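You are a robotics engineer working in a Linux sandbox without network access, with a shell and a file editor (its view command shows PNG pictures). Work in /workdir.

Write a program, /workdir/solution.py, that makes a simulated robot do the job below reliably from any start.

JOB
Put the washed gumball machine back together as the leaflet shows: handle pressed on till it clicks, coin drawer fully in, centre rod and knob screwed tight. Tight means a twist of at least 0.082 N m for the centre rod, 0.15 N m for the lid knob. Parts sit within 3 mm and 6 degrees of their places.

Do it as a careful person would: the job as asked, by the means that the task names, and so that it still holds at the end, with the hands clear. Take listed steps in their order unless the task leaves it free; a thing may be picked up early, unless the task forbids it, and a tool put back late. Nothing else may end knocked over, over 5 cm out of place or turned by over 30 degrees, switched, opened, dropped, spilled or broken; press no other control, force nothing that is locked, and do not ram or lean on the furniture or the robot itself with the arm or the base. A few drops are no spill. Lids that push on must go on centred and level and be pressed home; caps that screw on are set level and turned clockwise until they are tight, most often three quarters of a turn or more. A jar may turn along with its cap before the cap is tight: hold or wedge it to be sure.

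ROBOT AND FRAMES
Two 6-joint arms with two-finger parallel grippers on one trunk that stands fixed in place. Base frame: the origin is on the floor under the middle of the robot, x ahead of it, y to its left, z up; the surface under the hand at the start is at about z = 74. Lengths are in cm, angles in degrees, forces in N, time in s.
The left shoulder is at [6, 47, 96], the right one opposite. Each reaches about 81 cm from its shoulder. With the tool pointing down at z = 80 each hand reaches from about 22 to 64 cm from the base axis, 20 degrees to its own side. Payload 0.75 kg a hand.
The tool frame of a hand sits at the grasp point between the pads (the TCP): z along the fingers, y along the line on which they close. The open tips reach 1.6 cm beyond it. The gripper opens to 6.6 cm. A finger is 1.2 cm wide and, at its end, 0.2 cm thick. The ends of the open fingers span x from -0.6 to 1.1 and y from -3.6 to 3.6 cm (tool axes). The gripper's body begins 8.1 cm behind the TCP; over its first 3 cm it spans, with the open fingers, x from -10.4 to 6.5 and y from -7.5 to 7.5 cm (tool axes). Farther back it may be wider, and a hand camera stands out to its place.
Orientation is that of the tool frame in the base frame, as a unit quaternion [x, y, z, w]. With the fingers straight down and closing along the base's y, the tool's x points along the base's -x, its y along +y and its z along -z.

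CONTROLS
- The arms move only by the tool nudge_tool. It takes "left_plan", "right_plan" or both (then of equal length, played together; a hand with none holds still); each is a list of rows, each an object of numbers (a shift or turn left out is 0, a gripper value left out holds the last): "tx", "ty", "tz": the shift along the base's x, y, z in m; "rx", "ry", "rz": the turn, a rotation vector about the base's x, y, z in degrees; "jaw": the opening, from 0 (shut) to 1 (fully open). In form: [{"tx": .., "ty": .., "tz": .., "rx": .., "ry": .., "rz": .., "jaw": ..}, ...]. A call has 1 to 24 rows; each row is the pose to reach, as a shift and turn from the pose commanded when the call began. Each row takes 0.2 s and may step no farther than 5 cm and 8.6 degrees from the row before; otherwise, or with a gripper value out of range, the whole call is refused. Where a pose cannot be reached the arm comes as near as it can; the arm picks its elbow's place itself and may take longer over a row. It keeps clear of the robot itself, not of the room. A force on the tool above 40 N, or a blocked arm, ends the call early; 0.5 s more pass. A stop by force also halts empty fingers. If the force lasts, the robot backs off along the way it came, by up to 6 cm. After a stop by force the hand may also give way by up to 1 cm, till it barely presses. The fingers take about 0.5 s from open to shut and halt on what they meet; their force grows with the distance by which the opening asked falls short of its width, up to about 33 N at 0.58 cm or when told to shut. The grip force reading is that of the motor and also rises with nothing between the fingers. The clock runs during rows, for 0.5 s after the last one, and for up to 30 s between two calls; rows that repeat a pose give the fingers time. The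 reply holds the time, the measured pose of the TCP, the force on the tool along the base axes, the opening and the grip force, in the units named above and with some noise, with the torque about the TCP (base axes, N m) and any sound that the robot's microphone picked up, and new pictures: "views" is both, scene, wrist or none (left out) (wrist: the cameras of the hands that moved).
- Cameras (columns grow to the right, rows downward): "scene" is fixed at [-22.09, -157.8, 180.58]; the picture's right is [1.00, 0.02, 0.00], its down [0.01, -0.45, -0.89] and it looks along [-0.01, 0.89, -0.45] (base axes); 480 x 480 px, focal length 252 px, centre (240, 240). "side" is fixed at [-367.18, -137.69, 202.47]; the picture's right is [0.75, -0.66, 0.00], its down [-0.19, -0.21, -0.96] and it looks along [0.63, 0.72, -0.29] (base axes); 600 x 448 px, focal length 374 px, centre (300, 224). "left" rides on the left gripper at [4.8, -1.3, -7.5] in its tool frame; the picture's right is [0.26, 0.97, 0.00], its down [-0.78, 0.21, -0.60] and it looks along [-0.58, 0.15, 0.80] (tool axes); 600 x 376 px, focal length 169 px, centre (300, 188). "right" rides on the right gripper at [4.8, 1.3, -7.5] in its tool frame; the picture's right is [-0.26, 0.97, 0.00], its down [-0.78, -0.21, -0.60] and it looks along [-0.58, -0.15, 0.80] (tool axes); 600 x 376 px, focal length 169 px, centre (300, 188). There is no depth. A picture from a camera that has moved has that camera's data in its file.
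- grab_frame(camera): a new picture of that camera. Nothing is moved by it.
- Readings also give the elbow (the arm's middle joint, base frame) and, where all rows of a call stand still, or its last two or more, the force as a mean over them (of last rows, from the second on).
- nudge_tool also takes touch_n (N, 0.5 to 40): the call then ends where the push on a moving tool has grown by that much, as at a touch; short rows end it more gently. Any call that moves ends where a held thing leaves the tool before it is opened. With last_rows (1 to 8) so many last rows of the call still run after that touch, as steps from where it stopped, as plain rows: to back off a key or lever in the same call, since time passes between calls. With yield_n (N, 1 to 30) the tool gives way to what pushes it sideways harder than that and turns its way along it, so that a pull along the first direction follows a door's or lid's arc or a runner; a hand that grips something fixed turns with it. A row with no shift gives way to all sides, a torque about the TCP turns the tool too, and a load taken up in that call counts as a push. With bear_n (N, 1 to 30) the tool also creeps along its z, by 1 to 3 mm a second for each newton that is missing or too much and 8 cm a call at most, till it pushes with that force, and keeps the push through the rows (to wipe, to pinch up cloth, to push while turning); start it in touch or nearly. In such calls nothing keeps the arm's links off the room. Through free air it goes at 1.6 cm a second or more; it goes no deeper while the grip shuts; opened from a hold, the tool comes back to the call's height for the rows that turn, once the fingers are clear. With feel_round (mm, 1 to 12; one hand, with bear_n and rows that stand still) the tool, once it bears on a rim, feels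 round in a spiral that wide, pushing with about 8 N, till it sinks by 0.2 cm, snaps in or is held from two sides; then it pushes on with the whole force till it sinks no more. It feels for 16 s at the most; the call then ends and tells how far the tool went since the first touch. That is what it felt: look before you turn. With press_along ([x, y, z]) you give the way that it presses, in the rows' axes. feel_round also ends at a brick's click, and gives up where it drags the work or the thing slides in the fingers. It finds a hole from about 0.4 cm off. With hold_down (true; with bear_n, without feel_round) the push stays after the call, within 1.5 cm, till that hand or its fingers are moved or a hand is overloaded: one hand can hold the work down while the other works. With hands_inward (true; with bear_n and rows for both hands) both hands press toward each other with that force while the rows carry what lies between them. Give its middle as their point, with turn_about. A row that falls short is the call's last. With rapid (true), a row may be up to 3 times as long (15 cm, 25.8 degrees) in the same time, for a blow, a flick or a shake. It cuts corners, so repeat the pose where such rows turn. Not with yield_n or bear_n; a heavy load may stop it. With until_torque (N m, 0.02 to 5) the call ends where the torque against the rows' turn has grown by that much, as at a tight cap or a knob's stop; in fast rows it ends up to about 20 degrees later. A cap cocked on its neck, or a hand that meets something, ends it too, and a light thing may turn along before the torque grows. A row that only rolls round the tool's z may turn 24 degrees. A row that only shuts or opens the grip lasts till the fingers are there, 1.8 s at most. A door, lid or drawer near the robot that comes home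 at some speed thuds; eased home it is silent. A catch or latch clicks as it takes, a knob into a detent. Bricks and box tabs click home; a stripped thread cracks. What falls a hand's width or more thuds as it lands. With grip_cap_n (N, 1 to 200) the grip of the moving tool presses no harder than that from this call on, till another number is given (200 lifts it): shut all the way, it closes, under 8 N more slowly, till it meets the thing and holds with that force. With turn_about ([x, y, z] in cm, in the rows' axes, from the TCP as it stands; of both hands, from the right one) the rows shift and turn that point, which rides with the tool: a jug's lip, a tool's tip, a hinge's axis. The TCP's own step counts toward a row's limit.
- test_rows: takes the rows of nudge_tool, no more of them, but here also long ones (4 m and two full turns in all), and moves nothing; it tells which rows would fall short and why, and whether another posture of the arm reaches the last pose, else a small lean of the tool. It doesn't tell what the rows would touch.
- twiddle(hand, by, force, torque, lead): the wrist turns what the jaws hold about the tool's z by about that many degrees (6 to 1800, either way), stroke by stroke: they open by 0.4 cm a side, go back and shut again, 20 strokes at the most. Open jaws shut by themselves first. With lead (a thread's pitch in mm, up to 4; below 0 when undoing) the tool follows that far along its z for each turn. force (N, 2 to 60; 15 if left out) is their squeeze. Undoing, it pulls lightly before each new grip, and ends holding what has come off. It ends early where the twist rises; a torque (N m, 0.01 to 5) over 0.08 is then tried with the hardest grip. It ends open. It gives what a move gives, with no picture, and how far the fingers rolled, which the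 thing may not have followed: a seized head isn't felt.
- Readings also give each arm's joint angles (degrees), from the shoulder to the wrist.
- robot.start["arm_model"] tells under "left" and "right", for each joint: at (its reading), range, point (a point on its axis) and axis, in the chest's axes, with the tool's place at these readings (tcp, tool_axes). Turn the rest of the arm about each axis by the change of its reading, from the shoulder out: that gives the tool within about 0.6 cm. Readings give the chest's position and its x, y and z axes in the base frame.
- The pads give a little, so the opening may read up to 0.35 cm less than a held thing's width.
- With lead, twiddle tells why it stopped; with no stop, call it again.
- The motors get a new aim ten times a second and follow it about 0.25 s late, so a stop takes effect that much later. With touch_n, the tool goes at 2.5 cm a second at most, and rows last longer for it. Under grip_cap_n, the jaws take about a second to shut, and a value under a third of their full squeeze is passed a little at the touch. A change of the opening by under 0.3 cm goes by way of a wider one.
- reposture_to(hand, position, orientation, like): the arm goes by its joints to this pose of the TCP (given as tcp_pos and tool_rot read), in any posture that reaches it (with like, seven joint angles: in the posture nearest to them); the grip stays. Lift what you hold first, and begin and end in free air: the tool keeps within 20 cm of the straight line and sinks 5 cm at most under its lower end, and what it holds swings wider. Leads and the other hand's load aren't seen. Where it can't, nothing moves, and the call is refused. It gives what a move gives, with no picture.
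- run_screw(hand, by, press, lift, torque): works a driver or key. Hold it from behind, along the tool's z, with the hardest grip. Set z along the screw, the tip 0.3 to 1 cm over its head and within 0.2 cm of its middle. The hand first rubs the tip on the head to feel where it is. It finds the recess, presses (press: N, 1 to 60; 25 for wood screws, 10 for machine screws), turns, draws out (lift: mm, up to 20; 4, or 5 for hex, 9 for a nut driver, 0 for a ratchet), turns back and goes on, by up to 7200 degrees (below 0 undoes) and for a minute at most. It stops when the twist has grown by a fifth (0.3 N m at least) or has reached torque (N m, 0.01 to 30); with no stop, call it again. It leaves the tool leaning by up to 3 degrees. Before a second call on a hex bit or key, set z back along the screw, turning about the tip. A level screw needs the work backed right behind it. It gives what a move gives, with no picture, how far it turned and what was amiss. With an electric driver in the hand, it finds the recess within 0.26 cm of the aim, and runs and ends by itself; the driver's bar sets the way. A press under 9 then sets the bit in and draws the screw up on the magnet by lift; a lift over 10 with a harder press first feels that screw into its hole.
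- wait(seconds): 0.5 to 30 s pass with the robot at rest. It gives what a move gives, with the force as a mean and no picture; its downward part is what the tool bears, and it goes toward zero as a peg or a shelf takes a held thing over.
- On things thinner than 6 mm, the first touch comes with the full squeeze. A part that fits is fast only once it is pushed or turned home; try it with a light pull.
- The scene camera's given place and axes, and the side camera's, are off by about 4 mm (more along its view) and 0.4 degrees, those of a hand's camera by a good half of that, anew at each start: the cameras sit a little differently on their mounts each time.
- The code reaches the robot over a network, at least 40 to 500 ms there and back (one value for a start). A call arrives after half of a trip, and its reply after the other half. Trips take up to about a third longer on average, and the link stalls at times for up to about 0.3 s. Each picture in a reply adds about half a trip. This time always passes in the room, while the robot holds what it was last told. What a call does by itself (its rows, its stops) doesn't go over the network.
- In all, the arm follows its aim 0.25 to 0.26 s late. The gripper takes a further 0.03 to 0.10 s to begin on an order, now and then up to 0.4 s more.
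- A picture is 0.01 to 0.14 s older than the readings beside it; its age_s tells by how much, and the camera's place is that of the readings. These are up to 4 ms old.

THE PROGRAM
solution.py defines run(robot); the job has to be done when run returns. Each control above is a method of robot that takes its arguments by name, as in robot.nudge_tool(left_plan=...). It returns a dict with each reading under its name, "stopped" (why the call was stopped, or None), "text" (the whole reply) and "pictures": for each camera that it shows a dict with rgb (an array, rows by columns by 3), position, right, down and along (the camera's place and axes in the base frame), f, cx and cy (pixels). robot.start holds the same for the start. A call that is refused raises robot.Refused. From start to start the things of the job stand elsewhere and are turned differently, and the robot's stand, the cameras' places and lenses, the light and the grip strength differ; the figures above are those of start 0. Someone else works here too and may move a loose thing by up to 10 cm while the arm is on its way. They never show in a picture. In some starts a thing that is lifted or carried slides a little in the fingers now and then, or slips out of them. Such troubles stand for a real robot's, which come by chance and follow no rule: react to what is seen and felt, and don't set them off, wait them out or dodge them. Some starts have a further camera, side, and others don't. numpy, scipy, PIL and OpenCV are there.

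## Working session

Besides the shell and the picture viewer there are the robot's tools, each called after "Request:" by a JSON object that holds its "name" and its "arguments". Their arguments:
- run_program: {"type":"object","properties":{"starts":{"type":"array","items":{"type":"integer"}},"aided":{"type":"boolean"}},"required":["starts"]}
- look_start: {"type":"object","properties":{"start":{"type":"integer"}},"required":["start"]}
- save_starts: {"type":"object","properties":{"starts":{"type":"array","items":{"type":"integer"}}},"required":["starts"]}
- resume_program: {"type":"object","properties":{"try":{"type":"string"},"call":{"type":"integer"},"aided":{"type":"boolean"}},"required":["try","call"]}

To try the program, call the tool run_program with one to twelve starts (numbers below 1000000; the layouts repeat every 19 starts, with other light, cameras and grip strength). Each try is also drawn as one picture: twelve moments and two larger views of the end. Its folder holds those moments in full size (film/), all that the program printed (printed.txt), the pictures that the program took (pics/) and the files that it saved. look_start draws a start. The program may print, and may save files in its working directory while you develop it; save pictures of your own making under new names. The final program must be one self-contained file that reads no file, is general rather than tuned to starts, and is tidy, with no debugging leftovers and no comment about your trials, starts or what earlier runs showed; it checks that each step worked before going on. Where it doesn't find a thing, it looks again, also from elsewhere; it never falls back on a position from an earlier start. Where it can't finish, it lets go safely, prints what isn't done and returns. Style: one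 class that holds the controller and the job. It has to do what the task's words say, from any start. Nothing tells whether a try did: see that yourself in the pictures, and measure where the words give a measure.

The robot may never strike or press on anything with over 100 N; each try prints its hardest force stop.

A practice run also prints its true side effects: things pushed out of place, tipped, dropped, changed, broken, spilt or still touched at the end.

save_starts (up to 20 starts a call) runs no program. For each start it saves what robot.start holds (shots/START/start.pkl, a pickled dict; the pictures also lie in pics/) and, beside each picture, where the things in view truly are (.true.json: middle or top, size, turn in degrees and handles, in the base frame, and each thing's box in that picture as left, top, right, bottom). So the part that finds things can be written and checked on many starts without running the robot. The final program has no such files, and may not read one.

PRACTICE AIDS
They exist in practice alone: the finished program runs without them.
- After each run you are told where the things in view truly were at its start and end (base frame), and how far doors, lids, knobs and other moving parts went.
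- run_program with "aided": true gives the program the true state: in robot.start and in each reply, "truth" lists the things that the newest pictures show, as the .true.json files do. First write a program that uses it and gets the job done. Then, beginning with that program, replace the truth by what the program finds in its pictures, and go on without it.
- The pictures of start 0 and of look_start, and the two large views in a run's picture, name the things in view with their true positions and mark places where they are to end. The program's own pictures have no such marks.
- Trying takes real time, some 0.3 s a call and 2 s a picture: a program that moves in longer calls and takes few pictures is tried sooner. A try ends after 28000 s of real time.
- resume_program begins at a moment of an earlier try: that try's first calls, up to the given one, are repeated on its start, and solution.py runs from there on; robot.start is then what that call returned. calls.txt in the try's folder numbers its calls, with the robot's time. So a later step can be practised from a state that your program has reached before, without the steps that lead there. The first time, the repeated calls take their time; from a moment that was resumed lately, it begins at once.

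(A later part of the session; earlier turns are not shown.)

```bash
cd /workdir && cat src/h_planning.py src/i_handling.py
```

```text
    # ------------------------------------------------------------ choosing grasps and places

    def stances(self, arm, name, tools, openings, way=4 * Z, close=(), body=None, careful=True):
        """For tool poses (places by grasps): the postures at them, backed off from them and shifted by way, and their cost."""
        q = postures(arm.side, np.stack([tools, tools @ shift(z=-4), pose(np.reshape(way, (-1, 1, 3))) @ tools], 2))
        room = np.where(np.nan_to_num(np.abs(q - q[..., :1, :]).max((-1, -2)), nan=99) < 60, leeway(q).min(-1), -99)
        cost = 4 * np.exp(-np.maximum(room, 0) / 9) + 3 * (q[..., 0, 4] < 0) + 0.0001 * q[..., 0, 3] ** 2
        cost = np.where(room > 1.5, cost, np.inf)
        q, cost = np.where((cost[0] <= cost[1])[..., None, None], q[0], q[1]), cost.min(0)
        obstacles = self.obstacles([name], close, body) if careful else self.obstacles(PARTS, ())[1:]
        for opening in np.unique(openings):
            good = np.isfinite(cost) & (openings == opening)
            if good.any():
                free = self.clearance(arm, q[good], hand_balls(arm.side, opening), obstacles, alone=True)[1].min((1, 2))
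                cost[good] += np.where(free > 0.2, 3 * np.exp(-np.maximum(free, 0) / 0.7), np.inf)
        return q, cost

    def takings(self, arm, name, places, choice):
        """Stances for taking a part from the table, or from where it lies askew in the machine."""
        close = ['body'] + self.fitted if self.in_machine(name) else []
        q, cost = self.stances(arm, name, places[:, None] @ choice.approach, choice.opening, self.way_out(name), close)
        return q, cost + choice.cost

    def in_machine(self, name):
        there = (inverse(self.where('body')) @ self.where(name))[:3, 3]
        return name != 'body' and there[2] > 0.3 and norm(there[:2]) < SWEEP

    def way_out(self, name):
        """The shift that frees a part from where it lies."""
        if not self.in_machine(name):
            return Z * (5 if name == 'rod' else 3)
        body, door = self.where('body'), ENTRIES[name]
        out = (inverse(body) @ self.where(name) - PARTS[name].seat)[:3, 3] @ door.way
        return body[:3, :3] @ door.way * max(door.clear + 2 - out, 2)

    def fittings(self, arm, name, body):
        """For each final grasp of a part: the best turn of its seat, the postures there, and their cost."""
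        choice, door, turns, seat = GRASPS[name][GRASPS[name].final], ENTRIES[name], symmetries(name), PARTS[name].seat
        machine, way = ['body'] + self.fitted, door.way * (door.clear + 2)
        q, cost = self.stances(arm, name, (body @ turns @ seat)[:, None] @ choice.tool, choice.opening, body[:3, :3] @ way, machine, body)
        cost[self.room_for(name, body @ pose(np.outer([0, 0.5, 1], way)) @ seat, machine).min() < 0.4] = np.inf
        cost += np.nan_to_num(stiffness_cost(q[..., 0, :]) / 2)
        if name in THREADS:
            cost += np.nan_to_num(SIDES[arm.side] * q[..., 0, 5] / 150 + 1) * (choice.lean == 0)
        if name == 'handle':
            for n, k in zip(*np.nonzero(np.isfinite(cost))):
                cost[n, k] += max(self.plan_brace(self.other(arm), body, q[n, k, 0]).cost - 6, 0)
        best, each = cost.argmin(0), np.arange(len(choice))
        return turns[best], q[best, each], cost[best, each]

    def plan_brace(self, arm, body, busy):
        """How this arm can hold the body by its wall while the other one has the posture busy."""
        choice = GRASPS['body'][GRASPS['body'].tool[:, 1, 3] > -3]
        q, cost = (v[0] for v in self.stances(arm, 'body', (body @ choice.tool)[None], choice.opening, Z, self.fitted, body))
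        cost += choice.cost + 3 * (np.abs(choice.tool[:, 0, 3]) > 3)
        theirs, sizes = arm_balls(self.other(arm).side, busy, hand_balls(self.other(arm).side, 4))
        for k in np.flatnonzero(np.isfinite(cost)):
            own, radii = arm_balls(arm.side, q[k], hand_balls(arm.side, 3))
            cost[k] += np.inf if (norm(own[..., None, :] - theirs) - sizes - radii[:, None]).min() < 3 else 0
        k = cost.argmin()
        return SimpleNamespace(arm=arm, grasp=choice[k], before=q[k, 1], cost=cost[k])

    def plan_fitting(self, name, body, places=None):
        """For each place of a part, the cheapest way to take it from there into the machine in one grasp."""
        places, choice = self.where(name)[None] if places is None else places, GRASPS[name][GRASPS[name].final]
        plans = [SimpleNamespace(cost=np.inf)] * len(places)
        for arm in self.arms.values():
            turns, there, cost = self.fittings(arm, name, body)
            cost += [self.setbacks.count((arm.side, grasp.tool.tobytes())) for grasp in choice]
            good = np.argsort(cost + choice.cost)[:min(np.isfinite(cost).sum(), 5000 // len(places))]
            q, total = self.takings(arm, name, places, choice[good]) if len(good) else ((), ())
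            for n, row in enumerate(total):
                k = (row + cost[good]).argmin()
                if row[k] + cost[good[k]] < plans[n].cost:
                    plans[n] = SimpleNamespace(arm=arm, grasp=choice[good[k]], before=q[n, k, 1], turn=turns[good[k]],
                                               there=there[good[k], 2], cost=row[k] + cost[good[k]])
        return plans

    def room_for(self, name, places, skip=()):
        """How far a part would be from other things at each of these places."""
        balls = balls_of(PARTS[name].solids)
        points = carry(places, balls[:, :3])
        return np.min([(distance_to(block, carry(inverse(place), points)) - balls[:, 3]).min(-1)
                       for place, block, _ in self.obstacles([name, *skip])[1:]], 0)

    def plan_move(self, name, body, avoid=np.zeros((0, 3))):
        """The best way to put a part down elsewhere, from where it can go into the machine; avoid lists circles (x, y, radius)."""
        x, y, angle = self.random.uniform((22, -60, 0), (66, 60, 360), (3000, 3)).T
        places = shift(x, y, self.estimate[36]) @ spin(Z, angle)
        near, far = np.sort([norm(places[:, :2, 3] - shoulder(side)[:2]) for side in SIDES], 0)
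        places = places[(near > 22) & (near < 62) & self.on_table(places, PARTS[name].reach)]
        room = np.minimum(self.room_for(name, places),
                          (norm(places[:, None, :2, 3] - avoid[:, :2]) - avoid[:, 2]).min(1, initial=99) - PARTS[name].reach)
        keep = np.flatnonzero(room > 1.5)[:700 if name in SIDE_PARTS else 200]
        if not len(keep):
            return SimpleNamespace(cost=np.inf)
        places, plans = places[keep], []
        later = np.minimum([plan.cost for plan in self.plan_fitting(name, body, places)], 14 + 0.1 * np.abs(places[:, 1, 3]))
        later += 3 * np.exp(-room[keep] / 2) + 0.02 * norm((places - self.where(name))[:, :3, 3])
        for arm in self.arms.values():
            q, cost = (v[0] for v in self.takings(arm, name, self.where(name)[None], GRASPS[name]))
            good = np.argsort(cost)[:min(np.isfinite(cost).sum(), 24)]
            best = np.argsort(later + np.maximum(norm(places[:, :2, 3] - shoulder(arm.side)[:2]) - 60, 0) ** 2 / 12)[:150]
            if len(good):
                there, total = self.stances(arm, name, places[best, None] @ GRASPS[name].tool[good], GRASPS[name].opening[good])
                total += cost[good] + later[best, None]
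                n, k = np.unravel_index(total.argmin(), total.shape)
                plans.append(SimpleNamespace(arm=arm, grasp=GRASPS[name][good[k]], before=q[good[k], 1], target=places[best[n]],
                                             there=there[n, k, 2], cost=total[n, k]))
        return min(plans, key=lambda plan: plan.cost, default=SimpleNamespace(cost=np.inf))

    def hindrances(self, name, stances):
        """What a stance for this part costs at best if loose parts may be cleared away, those parts, and circles to keep
        them out of. The function stances gives an arm's postures and their costs."""
        def best():
            options = [(arm, *stances(arm)) for arm in self.arms.values()]
            return min(((cost.min(), arm, q[cost.argmin()]) for arm, q, cost in options), key=lambda option: option[0])

        cost, ignored = best()[0], self.ignored
        if cost > 5:
            loose = [other for other in self.lying() if other not in (name, 'body', 'rod', 'rest', *ignored)]
            self.ignored = ignored + loose
            cleared, arm, q = best()
            self.ignored = ignored
            if cleared + 4 < cost:
                middles, radii = arm_balls(arm.side, q, hand_balls(arm.side, 5))
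                balls = np.c_[middles.reshape(-1, 3), np.tile(radii, len(q))]
                hits = [other for other in loose if min((distance_to(block, carry(inverse(self.where(other)), balls[:, :3]))
                                                         - balls[:, 3]).min() for block in PARTS[other].solids) < 1]
                return cleared + 2.5 * len(hits), hits, balls[balls[:, 2] - balls[:, 3] < TABLE + 10][:, [0, 1, 3]]
        return cost, [], np.zeros((0, 3))

    def ease_of_fitting(self, name, bodies):
        """Rough cost of fitting a part for each pose of the body, with a price for having to put it down on the way."""
        choice, door, costs = GRASPS[name][GRASPS[name].final], ENTRIES[name], []
        for arm in self.arms.values():
            taking = np.minimum(self.takings(arm, name, self.where(name)[None], choice)[1], 5 + choice.cost)
            fitting = self.stances(arm, name, (bodies @ PARTS[name].seat)[:, None] @ choice.tool, choice.opening,
                                   bodies[:, :3, :3] @ door.way * (door.clear + 2), careful=False)[1]
            costs.append((taking + fitting).min(1))
        return np.minimum(np.min(costs, 0), 30)

    def in_the_way(self, bodies):
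        """For each loose part, whether the body with what is fitted to it would touch it at these poses."""
        balls = np.concatenate([np.c_[carry(PARTS[name].seat, b[:, :3]), b[:, 3]] for name in ['body'] + self.fitted
                                for b in [balls_of(PARTS[name].solids)]])
        balls = balls[balls[:, 2] < 4]
        points = carry(bodies, balls[:, :3])
        return {name: np.min([(distance_to(block, carry(inverse(self.where(name)), points)) - balls[:, 3]).min(-1)
                              for block in PARTS[name].solids], 0) < (2.5 if name == 'globe' else 1.3)
                for name in self.lying() if name != 'body'}

    def plan_station(self, names):
        """Where the body should stand for fitting these parts: its poses on the way there, and the parts in that way."""
        now, sides = self.where('body'), [name for name in names if name in SIDE_PARTS]
        x, y, angle = grid(np.arange(31, 58, 2.5), np.arange(-21, 22, 3.5), np.arange(-180, 180, 15) if sides else [0, -20, 20])
        steps = np.r_[np.zeros((1, 3)), np.c_[x - now[0, 3], y - now[1, 3], angle]]
        bodies = shift(*steps[:, :2].T) @ now @ spin(Z, steps[:, 2])
        near, far = np.sort([norm(bodies[:, :2, 3] - shoulder(side)[:2]) for side in SIDES], 0)
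        cost = (np.maximum(near - 51, 0) ** 2 / 6 + np.maximum(far - 59, 0) ** 2 / 20) * (0.25 if sides else 1)
        cost += 0.04 * norm(steps[:, :2]) + 0.006 * np.abs(steps[:, 2]) + steps.any(1) * (2.5 + 99 * ~self.on_table(bodies, 7))
        for name in SIDE_PARTS:
            if name not in self.fitted:
                cost += self.ease_of_fitting(name, bodies) * (1 if name in names else 0.15)
        blocked = self.in_the_way(bodies)
        rough = cost + sum((20 if name in ('rest', 'rod') else 2.5) * hit for name, hit in blocked.items()) * steps.any(1)
        best = SimpleNamespace(cost=np.inf)
        for k in np.argsort(rough)[:120]:
            if rough[k] >= best.cost:
                break
            part, ways = np.linspace(0, 1, 2 + int(norm(steps[k, :2]) / 1.5 + abs(steps[k, 2]) / 10)) if k else np.zeros(1), []
            for turned in (part, np.clip(2 * part - 1, 0, 1), np.clip(2 * part, 0, 1)):
                way = shift(*np.outer(steps[k, :2], part)) @ now @ spin(Z, turned * steps[k, 2])
                hits = [name for name, hit in self.in_the_way(way).items() if hit[1:].sum() > hit[0] * min(3, len(way) - 1)]
                ways.append(SimpleNamespace(cost=cost[k] + sum(20 if name in ('rest', 'rod') else 2.5 for name in hits), way=way, hits=hits))
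            station = min(ways, key=lambda option: option.cost)
            self.ignored = station.hits
            for name in sides:
                if station.cost < best.cost:
                    station.cost += np.clip(self.hindrances(name, lambda arm: self.fittings(arm, name, bodies[k])[1:])[0] - 3, 0, 20)
            self.ignored = []
            best = min(best, station, key=lambda option: option.cost)
        return best

    def plan_drag(self, way):
        """The grasp on the body's wall that takes it farthest along its way."""
        plans, choice = [], GRASPS['body']
        choice = choice[choice.tool[:, 1, 3] > -3] if 'chute' in self.fitted else choice
        for arm in self.arms.values():
            tools = way[:, None] @ choice.tool
            q, cost = self.stances(arm, 'body', tools, choice.opening, Z, self.fitted, careful=False)
            cost[0] = self.stances(arm, 'body', tools[:1], choice.opening, Z, self.fitted)[1][0]
            smooth = np.abs(np.diff(q[:, :, 0], axis=0, prepend=q[:1, :, 0])).max(-1) < 40
            good = np.cumprod(np.isfinite(cost) & smooth, 0).astype(bool)
            total = np.where(good, cost + stiffness_cost(q[:, :, 0]), 0).max(0) + choice.cost + 20 * (1 - good.mean(0)) + 99 * ~good[1]
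            k = total.argmin()
            plans.append(SimpleNamespace(arm=arm, grasp=choice[k], before=q[0, k, 1], way=way[good[:, k]], cost=total[k]))
        return min(plans, key=lambda plan: plan.cost)

    def on_table(self, places, radius):
        return look_up(self.table_room, ((places[:, :2, 3] - CELLS[0, 0, :2]) / CELL)[:, ::-1]) >= radius

    # ------------------------------------------------------------ picking up and putting down

    def sight(self, arm, name, doubt=None, needed=True):
        """Takes a picture and gives the part's pose; doubt tells how far it may have been pushed since the last look."""
        if doubt:
            self.new_spot(name, self.where(name), doubt)
        view = arm.view = self.picture(arm)
        if arm.held:
            self.check_held(view)
        place, spot = self.measure(view, name), self.spots[name]
        if place is None and name == 'body' and arm.held not in HANGING:
            self.new_spot(name, self.where(name), (0.9, 0.9, 7))
            place = self.measure(view, name)
        if place is None:
            self.spots[name] = spot
            if needed:
                self.absences += [(name, self.where(name)[:3, 3])] * (name not in self.homes and name != 'body')
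                self.lose(name, 'is not where it was')
        if not arm.job:
            self.watch(view, name)
        return self.where(name) if place is None else place

    def check_held(self, view, doubt=None):
        arm = self.arms[view.side]
        if not self.measure_held(view, doubt) and arm.gap < 0.6 * arm.held_gap:
            name, arm.held = arm.held, None
            self.lose(name, 'is not in the hand')

    def take(self, name, plan):
        """Shuts the fingers on a part."""
        arm, grasp, self.views = plan.arm, plan.grasp, []
        if not self.other(arm).held:
            self.park(self.other(arm))
        self.travel(arm, plan.before, grasp.opening)
        for back in (1.8, 0):
            place = self.sight(arm, name) @ grasp.approach @ inverse(grasp.tool)
            if self.lost and not self.other(arm).held:
                raise RuntimeError('something has been moved')
            self.slide(arm, place @ grasp.tool @ shift(z=-back))
        self.settle(arm, place @ grasp.tool, within=0.08, tries=5)
        self.grip(arm, 0)
        arm.grasp = grasp
        if not max(-0.45, 0.05 - grasp.width) < arm.gap - grasp.width < (0.8 if name in ('body', 'ring') else 0.35):
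            self.lose(name, 'was missed')
        pinch = pose(grasp.pinch)
        astray = step_between(pinch, inverse(self.tool(arm)) @ place @ grasp.tool @ pinch)
        if name != 'body':
            astray *= (1, 0, 1, 0, 1, 0)  # the fingers centre and square a light part
        if name == 'ring':
            astray[1] = np.sign(inverse(grasp.tool)[1, 3]) * min(grasp.width - arm.gap, 0) / 2  # a finger may rest on its ledge
        arm.hold = moved(pinch, astray) @ inverse(grasp.tool @ pinch)
        arm.held, arm.held_gap, arm.clearness = name, arm.gap, 0.6

    def pick(self, name, plan):
        arm, way = plan.arm, self.way_out(name)
        home = self.homes.get(name) if self.in_machine(name) else self.where(name)
        self.take(name, plan)
        self.homes[name] = home
        self.slide(arm, pose(way) @ self.tool(arm), pace=1, free=False)
        self.check_held(self.picture(arm), GRIPPED)

    def let_go(self, arm, spare=1.8, back=4):
        """Takes the load off the arm, opens the fingers and backs off."""
        self.follow(arm, self.angles(arm)[None], free=False)
        arm.held = arm.job = None
        self.grip(arm, arm.gap + spare)
        tools = self.tool(arm) @ shift(z=-np.linspace(0, back, 9))
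        within_reach = np.cumprod(leeway(posture_near(arm.side, tools, self.angles(arm))) > -8).sum()
        self.slide(arm, tools[max(within_reach - 1, 0)], free=False)

    def put_down(self, arm, target, near):
        """Stands the held part on the table; near is a posture like the one needed above the target."""
        name = arm.held
        self.travel(arm, posture_near(arm.side, shift(z=3) @ target @ inverse(arm.hold), near))
        self.check_held(self.picture(arm))
        self.slide(arm, shift(z=0.5) @ target @ inverse(arm.hold), pace=1)
        self.slide(arm, shift(z=-0.2) @ target @ inverse(arm.hold), pace=0.3, free=False)
        self.new_spot(name, self.tool(arm) @ arm.hold, (0.4, 0.4, 4), np.eye(4))
        self.let_go(arm)
        self.sight(arm, name)

    def move(self, name, plan):
        """Puts a part down elsewhere on the table."""
        if not np.isfinite(plan.cost):
            raise RuntimeError('the %s is out of reach' % PARTS[name].title)
        self.pick(name, plan)
        self.put_down(plan.arm, plan.target, plan.there)

    def drag(self, plan):
        """Draws the body over the table by its wall; it is too heavy to lift."""
        arm = plan.arm
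        self.take('body', plan)
        for leg in np.array_split(plan.way[1:], -(-len(plan.way[1:]) // 5)):
            hold, path = arm.hold, [self.angles(arm)]
            for place in leg:
                path.append(posture_near(arm.side, place @ inverse(hold), path[-1]))
            going = self.follow(arm, self.paced(arm, np.array(path), 1), free=False)
            if not (self.measure_held(self.picture(arm), spread(0.3, 0.3, 0.1, 1.5, 1.5, 6)) and going):
                break
        now = self.tool(arm) @ arm.hold
        if 0.7 < norm((leg[-1] - now)[:2, 3]) < 3:
            self.slide(arm, shift(*1.6 * (leg[-1] - now)[:2, 3]) @ self.tool(arm), pace=1, free=False)
        self.new_spot('body', self.tool(arm) @ arm.hold, (0.6, 0.6, 6))
        self.let_go(arm, 2)
        self.sight(arm, 'body')

    def bring_body(self, names):
        """Clears the way and drags the body to where these parts are easy to fit."""
        for _ in range(5):
            station = self.plan_station(names)
            if len(station.way) < 2:
                return
            for name in station.hits:
                self.move(name, self.plan_move(name, station.way[-1], np.c_[station.way[:, :2, 3], np.full(len(station.way), SWEEP)]))
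            plan = self.plan_drag(station.way)
            if len(plan.way) < 2:
                raise RuntimeError('the body is out of reach')
            self.drag(plan)
            if norm((self.where('body') - station.way[-1])[:2, 3]) < 1.5 and abs(heading(inverse(self.where('body')) @ station.way[-1])) < 10:
                return

    def make_room(self, name, stances):
        _, hits, circles = self.hindrances(name, stances)
        for other in hits:
            self.move(other, self.plan_move(other, self.where('body'), circles))

    def fetch(self, name):
        """Picks a part up so that it can be fitted, putting it down in a better place first if need be."""
        self.make_room(name, lambda arm: self.fittings(arm, name, self.where('body'))[1:])
        self.make_room(name, lambda arm: [v[0] for v in self.takings(arm, name, self.where(name)[None], GRASPS[name])])
        for limit in (7, 10, 14, np.inf):
            plan = self.plan_fitting(name, self.where('body'))[0]
            if plan.cost < limit or name == 'rod':
                break
            detour = self.plan_move(name, self.where('body'))
            if plan.cost < detour.cost + 2:
                break
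            self.move(name, detour)
        if not np.isfinite(plan.cost):
            raise RuntimeError('no grasp takes the %s into the machine' % PARTS[name].title)
        self.setbacks.append((plan.arm.side, plan.grasp.tool.tobytes()))
        self.pick(name, plan)
        job = self.begin_job(name, plan)
        job.arm.hold = job.arm.hold @ spin(Z, job.grasp.about)
        job.turn = job.turn @ job.seat @ spin(Z, job.grasp.about) @ inverse(job.seat)
        return job

    def begin_job(self, name, plan):
        plan.name, plan.door, plan.seat, plan.body, plan.arm.job = name, ENTRIES[name], PARTS[name].seat, self.where('body'), plan
        return plan
```

```bash
cd /workdir && cat src/j_fitting.py src/y_job.py
```

```text
    # ------------------------------------------------------------ putting parts in
    # A job holds the arm, the part's name, its entry (door) and seat, and the body's frame as that arm's camera sees it,
    # with the turn that suits the hand.

    def aimed(self, job, out, aside=0, tilt=(0, 0, 0)):
        """The tool's pose that has the held part this far out of its seat."""
        nose = carry(job.seat, job.door.nose)
        return job.body @ pose(nose + job.door.way * out + aside, turn(tilt)) @ pose(-nose) @ job.seat @ inverse(job.arm.hold)

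    def offset(self, job, point=(0, 0, 0)):
        """Where a point of the held part is from its place in the seat, in the body's axes."""
        return carry(inverse(job.body) @ self.tool(job.arm) @ job.arm.hold, point) - carry(job.seat, point)

    def fit_in_machine(self, view, name, place, doubt):
        """Fits a part that should have this pose on or in the machine."""
        camera = self.camera(view)
        found = fit(view, PARTS[name].model, inverse(camera) @ place, doubt, self.blockers(view, name, inverse(camera) @ place))
        found.place = camera @ found.seen
        return found

    def review(self, job, doubt=(0.15, 0.15, 1.2)):
        """Looks at the held part and the machine."""
        body, guide = self.sight(job.arm, 'body', doubt, needed=False), job.door.guide
        if guide != 'body':
            found = self.fit_in_machine(job.arm.view, guide, body @ PARTS[guide].seat, spread(0.08, 0.4))
            if found.worth > 0.4:
                body = found.place @ inverse(PARTS[guide].seat)
        job.body = body @ job.turn

    def present(self, job):
        """Brings the held part up to its entry."""
        arm, door, first = job.arm, job.door, job.door.stages[0]
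        job.body = self.where('body') @ job.turn
        self.travel(arm, posture_near(arm.side, self.aimed(job, door.clear + 2), job.there))
        self.review(job, None)
        last = max(door.gates, default=door.clear) + first.out + 0.4
        for out in [last + 2.5] * (door.clear > last + 3) + [last]:
            self.slide(arm, self.aimed(job, out, first.aside, first.tilt), pace=1)
            self.review(job, None)

    def attempts(self, job, gate, count=16):
        """Lines the part up before a gate, each time a little aside of the last, and gives that offset."""
        arm, door, first = job.arm, job.door, job.door.stages[0]
        for attempt in range(count):
            a, b = 0.55 * attempt ** 0.55 * np.array([np.cos(2.4 * attempt), np.sin(2.4 * attempt)])
            aside = door.play * (a * np.roll(door.way, 1) + b * np.roll(door.way, 2))
            for step in door.stages[:-1]:
                self.settle(arm, self.aimed(job, gate + step.out, aside + step.aside, step.tilt), carry(arm.hold, door.nose),
                            step.within, job.body[:3, :3], free=step is first)
            yield aside
            self.slide(arm, self.aimed(job, gate + first.out + 0.3, aside + first.aside, first.tilt), pace=0.5, free=False)
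        raise RuntimeError('the %s does not go in' % PARTS[job.name].title)

    def enter(self, job, gate):
        """Tries a gate with short, light pushes till the part goes in."""
        last = job.door.stages[-1]
        for aside in self.attempts(job, gate):
            self.slide(job.arm, self.aimed(job, gate + last.out, aside + last.aside, last.tilt), pace=0.2, free=False)
            for stirred in (False, True):
                if stirred:
                    self.stir(job, gate + last.out, last.aside, last.tilt)
                self.review(job)
                if self.offset(job) @ job.door.way < gate + max(0.45 * last.out, -0.55):
                    return

    def stir(self, job, out, aside, tilt):
        """Moves the part round in a small spiral while it bears on the machine, so that it drops in."""
        arm, door, angles = job.arm, job.door, np.linspace(0, 4 * np.pi, 17)[1:, None]
        spiral = np.sin(angles / 4) * (np.cos(angles) * np.roll(door.way, 1) + np.sin(angles) * np.roll(door.way, 2))
        tools = np.array([self.aimed(job, out, aside + np.minimum(2.5 * door.play, 0.3) * way, tilt) for way in spiral])
        self.follow(arm, posture_near(arm.side, tools, self.angles(arm)), free=False)

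    def push_home(self, job):
        """Slides the part along its way till it stops in its seat."""
        out = self.offset(job) @ job.door.way
        for stop in [s for s in (6, 4, 2, 0.6) if s < out - 0.6] + [-0.3, -0.6, -1]:
            self.slide(job.arm, self.aimed(job, stop), pace=0.4, free=False)
            self.review(job, (0.25, 0.25, 2))
            if stop < 0 and self.offset(job) @ job.door.way < 0.15 - 0.1 * stop:
                return
        if self.offset(job) @ job.door.way > 0.6:
            raise RuntimeError('the %s sticks on its way in' % PARTS[job.name].title)

    def press_on(self, job):
        """Presses the handle on till it clicks, while the other hand holds the body."""
        arm, helper, clicks = job.arm, self.other(job.arm), self.clicks
        brace = self.plan_brace(helper, self.where('body'), self.angles(arm))
        if not np.isfinite(brace.cost):
            raise RuntimeError('the other hand cannot hold the body')
        self.take('body', brace)
        helper.held = None
        self.review(job, (0.3, 0.3, 3))
        for aside in self.attempts(job, job.door.gates[0]):
            self.slide(arm, self.aimed(job, 0.3, aside), pace=0.2, free=False)
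            for force in (5, 9, 14):
                if self.clicks == clicks:
                    self.slide(arm, self.aimed(job, 0, aside), pace=0.3, free=False, force=-force * job.body[:3, :3] @ job.door.way)
            self.handle_clicked = self.clicks > clicks
            if self.handle_clicked:
                break
            self.follow(arm, self.angles(arm)[None], free=False)
            self.review(job, (0.3, 0.3, 3))
        self.let_go(arm, job.door.spare)
        self.let_go(helper, 2)
        self.park(helper)

    # ------------------------------------------------------------ screwing

    def twist(self, arm):
        """The clockwise torque that the hand exerts, with the wrist's friction in it."""
        readings = []
        for _ in range(4):
            self.take_readings(self.robot.wait(seconds=0.5))
            readings.append(-np.array(self.reply[arm.side + '_moment']) @ self.tool(arm)[:3, 2])
        return np.mean(readings)

    def bear_down(self, arm, force):
        self.follow(arm, self.angles(arm)[None], free=False, force=-force * Z)

    def stroke(self, arm):
        """Turns the gripped part as far as the wrist goes. Tells whether it ran freely."""
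        return self.roll(arm, 160 - SIDES[arm.side] * arm.read[5], 8.3, until_torque=0.09)

    def unwind(self, arm):
        self.roll(arm, -60 * int((SIDES[arm.side] * arm.read[5] + 165) / 60))

    def turn_on(self, job):
        """Turns a part that stands on its thread. Tells whether it has caught, so that it resists a light pull."""
        arm = job.arm
        self.bear_down(arm, 4)
        self.stroke(arm)
        self.bear_down(arm, 0)
        before = self.tool(arm)
        self.slide(arm, shift(z=0.7) @ before, pace=0.3, free=False)
        if (self.tool(arm) - before)[2, 3] < 0.38:
            return True
        self.unwind(arm)
        self.face(job)
        return False

    def start_thread(self, job):
        start = THREADS[job.name].start
        for aside in self.attempts(job, start, 8):
            self.slide(job.arm, self.aimed(job, start - 0.3, aside), pace=0.2, free=False)
            if self.turn_on(job):
                return

    def face(self, job):
        """Takes the turn of the seat from the hand, which has rolled."""
        job.turn = spin(Z, heading(inverse(self.where('body')) @ self.tool(job.arm) @ job.arm.hold))
        self.review(job, (0.3, 0.3, 4))

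    def regrip(self, job, out):
        """Opens the fingers, turns the hand back and takes the part again, which stands this far out of its seat."""
        arm, name, hold = job.arm, job.name, job.arm.hold
        self.bear_down(arm, 0)
        arm.held = None
        self.grip(arm, arm.gap + 1.3)
        self.unwind(arm)
        self.face(job)
        found = self.fit_in_machine(arm.view, name, job.body @ shift(z=out) @ job.seat, spread(0.1, 0.1, 0.15, 0.3, 0.3, 3))
        middle = carry(found.place if found.worth > 0.4 else job.body @ job.seat, Z * job.grasp.tool[2, 3])
        arm.hold = inverse(job.grasp.tool) @ spin(Z, heading(job.grasp.tool @ hold))
        goal = self.aimed(job, max(out - 0.15, 0.25))
        goal[:2, 3] += middle[:2] - carry(goal, CENTRED * (1, 1, 0))[:2]
        self.settle(arm, goal, CENTRED, (0.07, 0.07, 0.12), tries=4)
        self.grip(arm, 0)
        if not -0.3 < arm.gap - job.grasp.width < 0.3:
            self.lose(name, 'is not on its thread')
        arm.held = name

    def tighten(self, job):
        """Turns the part on in small steps while bearing down on it, so that the machine stands still. Tells whether it is tight."""
        arm, wanted = job.arm, THREADS[job.name].tight * 1.3 + 0.06
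        self.bear_down(arm, 3)
        for step in range(14):
            self.roll(arm, 2.5, 1)
            torque = self.twist(arm)
            if torque > wanted or (step > 3 and torque < 0.085):
                break
        return torque > wanted

    def screw(self, job):
        """Screws the part down, stroke by stroke, till it is tight."""
        for strokes in range(1, 16):
            out = max(0.5 - 0.085 * strokes, 0)
            self.regrip(job, out)
            self.bear_down(job.arm, 3)
            if not self.stroke(job.arm):
                self.regrip(job, out)
                if self.tighten(job):
                    return
        raise RuntimeError('the %s does not get tight' % PARTS[job.name].title)

    # ------------------------------------------------------------ one part after the other

    def locate_in_machine(self, view, name, body, twist):
        """Fits a part at its seat, allowing for its lying askew, part of the way out or turned by about twist."""
        door, seat = ENTRIES[name], PARTS[name].seat
        tilts = [turn(6 * way) for way in (X, -X, Y, -Y)] if name not in (*SIDE_PARTS, 'rod') else []
        guesses = [pose(door.way * out) @ seat for out in (0, 0.6, 1.2, door.clear)]
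        guesses += [pose(Z * 0.45) @ seat @ pose(rotation=t) for t in tilts]
        fits = [self.fit_in_machine(view, name, body @ guess, spread(0.12, 0.12, 0.12, 1.5, 1.5, twist)) for guess in guesses]
        return max(fits, key=lambda found: found.evidence + 0.06 * found.weight * (found is fits[0]))

    def inspect(self, arm, name, turned, twist=1.5, looks=range(3)):
        """Looks for a part in the machine, from where the hand is (look 0) and from elsewhere. If it is there, that becomes
        its spot. Gives the step from its seat to it, or None; turned is the turn of that seat in the body."""
        seat, best = turned @ PARTS[name].seat, None
        for look in looks:
            if look:
                body = self.where('body')
                self.look_at(arm, carry(body @ seat, Z), body[:3, :3] @ ENTRIES[name].way if name in SIDE_PARTS else None)
            self.update_machine(name)
            body = self.sight(arm, 'body', (0.3, 0.3, 3), needed=False)
            self.update_machine()
            found = self.locate_in_machine(arm.view, name, body @ turned, twist)
            found.miss = step_between(body @ seat, found.place)
            if convincing(found) and (best is None or found.worth > best.worth or is_home(name, found.miss)):
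                best = found
                if is_home(name, best.miss):
                    break
        if best:
            self.spot_in_machine(name, moved(self.where('body') @ seat, best.miss))
            return best.miss

    def find_in_machine(self, name):
        """Looks whether a lost part lies in the machine; if it has dropped right into its place, it counts as fitted."""
        arm = min(self.arms.values(), key=lambda arm: norm((shoulder(arm.side) - self.where('body')[:3, 3])[:2]) + 99 * bool(arm.held))
        spot = self.spots[name]
        self.spot_in_machine(name, self.where('body') @ PARTS[name].seat)
        self.lost.discard(name)
        self.park(self.other(arm))
        miss = self.inspect(arm, name, np.eye(4), 1.5 if name in SIDE_PARTS else 25, (1, 2))
        if miss is None:
            self.spots[name] = spot
            self.lost.add(name)
        elif is_home(name, miss) and name not in THREADS and (name != 'handle' or self.handle_clicked):
            self.count_in(name)
        return miss is not None

    def count_in(self, name):
        self.fitted.append(name)
        self.lost.discard(name)
        self.update_machine()

    def update_machine(self, *more):
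        self.machine = sampled(join(PARTS['body'].shape, *[placed(PARTS[n].seat, PARTS[n].shape) for n in {*self.fitted, *more}]), 0.4)

    def look_at(self, arm, target, facing=None):
        """Takes the camera to a new place from which it sees the target; facing is the way that the target shows."""
        q, eyes = self.viewpoints(arm, target, [15, 19, 24], [30, 45, 60, 75])
        if not len(q):
            raise RuntimeError('there is no way to look at the machine')
        sight, now = unit(eyes - target), unit(carry(self.tool(arm), arm.mount[:3, 3]) - target)
        cost = self.effort(arm, q) + 0.15 * norm(eyes - target) + 4 * (angle_between(sight, now) < 25)
        self.travel(arm, q[(cost if facing is None else cost - 3 * sight @ facing).argmin()], OPEN)

    def install(self, name):
        """Takes a part from where it lies to its place in the machine."""
        if name in self.fitted:
            return
        self.under_way = name
        job = self.screw_in(name) if name in THREADS else self.bring_in(name)
        if name == 'handle':
            self.press_on(job)
        else:
            if name not in THREADS:
                self.push_home(job)
            self.let_go(job.arm, job.door.spare, 6 if name == 'rod' else 4)
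        self.spot_in_machine(name, self.where('body') @ job.turn @ job.seat)
        miss = self.inspect(job.arm, name, job.turn)
        if miss is None:
            self.lose(name, 'is not in its place')
        if not is_home(name, miss):
            raise RuntimeError('the %s lies askew' % PARTS[name].title)
        self.count_in(name)

    def bring_in(self, name):
        """Takes a part, unless a hand still has it, through the narrow places on its way."""
        job = next((arm.job for arm in self.arms.values() if arm.held == name), None) or self.fetch(name)
        self.present(job)
        for gate in job.door.gates if name != 'handle' else ():
            self.enter(job, gate)
        return job

    def screw_in(self, name):
        """Starts a part on its thread and screws it tight."""
        start, there = THREADS[name].start, (inverse(self.where('body') @ PARTS[name].seat) @ self.where(name))[:3, 3]
        job = None if name in self.lying() and norm(there[:2]) < 0.4 and -0.3 < there[2] < start + 0.3 else self.bring_in(name)
        if job and job.grasp.lean:
            self.settle(job.arm, self.aimed(job, start + 0.2), job.arm.hold[:3, 3], (0.05, 0.05, 0.12))
            self.slide(job.arm, self.aimed(job, start - 0.3), pace=0.2, free=False)
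            self.review(job)
            if norm(self.offset(job) - Z * start) > 0.4:
                raise RuntimeError('the %s does not stand on its thread' % PARTS[name].title)
            self.spot_in_machine(name, self.where('body') @ job.turn @ shift(z=start) @ job.seat)
            self.let_go(job.arm, back=5)
            job = None
        standing, job = job is None, job or self.take_from_above(name)
        if not (standing and self.turn_on(job)):
            self.start_thread(job)
        self.screw(job)
        return job

    def take_from_above(self, name):
        """Grips a part that stands on its thread, with the wrist's axis in line with it."""
        upright, plans = GRASPS[name][GRASPS[name].final & (GRASPS[name].lean == 0)], []
        for arm in self.arms.values():
            tools = (self.where(name) @ upright.tool)[None]
            q, cost = (v[0] for v in self.stances(arm, name, tools, upright.opening, Z, ['body'] + self.fitted))
            cost += np.nan_to_num(SIDES[arm.side] * q[:, 0, 5] / 100 + stiffness_cost(q[:, 0]))
            plans.append(SimpleNamespace(arm=arm, grasp=upright[cost.argmin()], before=q[cost.argmin(), 1], cost=cost.min()))
        plan = min(plans, key=lambda plan: plan.cost)
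        if not np.isfinite(plan.cost):
            raise RuntimeError('the %s cannot be reached from above' % PARTS[name].title)
        self.take(name, plan)
        job = self.begin_job(name, plan)
        job.there = self.angles(job.arm)
        self.face(job)
        return job

    # ------------------------------------------------------------ the job

    def free_hand(self, arm, keep='rod'):
        """Takes a held part out of the machine and stands it back where it came from. The rod cannot stand, and is kept."""
        job, name = arm.job, arm.held
        if job and name and norm(self.offset(job)) < job.door.clear + 1.5:
            before = self.tool(arm)
            self.slide(arm, pose(job.body[:3, :3] @ job.door.way * 0.8) @ before, pace=0.3, free=False)
            if norm((self.tool(arm) - before)[:3, 3]) > 0.35:
                self.slide(arm, self.aimed(job, job.door.clear + 2), pace=0.7, free=False)
            else:
                self.new_spot(name, self.tool(arm) @ arm.hold)
                self.lost.add(name)
                name = None
        if name == 'body':
            self.new_spot(name, self.tool(arm) @ arm.hold)
            self.lost.add(name)
        if name not in (None, 'body', keep):
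            target = self.homes[name]
            self.put_down(arm, target, postures(arm.side, shift(z=3) @ target @ inverse(arm.hold))[0])
        elif name != keep and self.tool(arm)[2, 3] < TABLE + 26:
            self.let_go(arm, 1.5, 3)

    def persist(self, step, *arguments):
        """Does a step; after a setback it frees the hands, looks for what was lost and tries again."""
        for setbacks in range(8):
            try:
                if setbacks:
                    for arm in sorted(self.arms.values(), key=lambda arm: bool(arm.held)):
                        self.free_hand(arm)
                if setbacks in (2, 5):
                    self.lost |= {'body', self.under_way} & set(self.lying())
                    self.views = []
                for name in [*LOOKS, 'rod']:
                    if name in self.lost:
                        self.find(name)
                return step(*arguments)
            except (RuntimeError, ValueError, self.robot.Refused) as trouble:
                self.report(trouble)
        raise RuntimeError('too many setbacks')

    def report(self, trouble):
        print('Setback: %s.' % trouble)

    def assemble(self):
        self.persist(self.survey)
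        self.persist(self.map_table)
        for arm in reversed(self.arms.values()):
            self.persist(self.calibrate, arm)
        for names in STAGES:
            for k, name in enumerate(names):
                if name in (*SIDE_PARTS, 'wheel'):
                    self.persist(self.bring_body, names[k:])
                self.persist(self.install, name)

    def work(self):
        """Does the job, or as much of it as it can, and ends with the hands empty and clear."""
        try:
            self.assemble()
        except RuntimeError:
            print('Not done:', ', '.join(PARTS[name].title for names in STAGES for name in names if name not in self.fitted))
        for arm in self.arms.values():
            try:
                self.free_hand(arm, keep='')
                self.park(arm)
            except (RuntimeError, ValueError, self.robot.Refused) as trouble:
                self.report(trouble)
```

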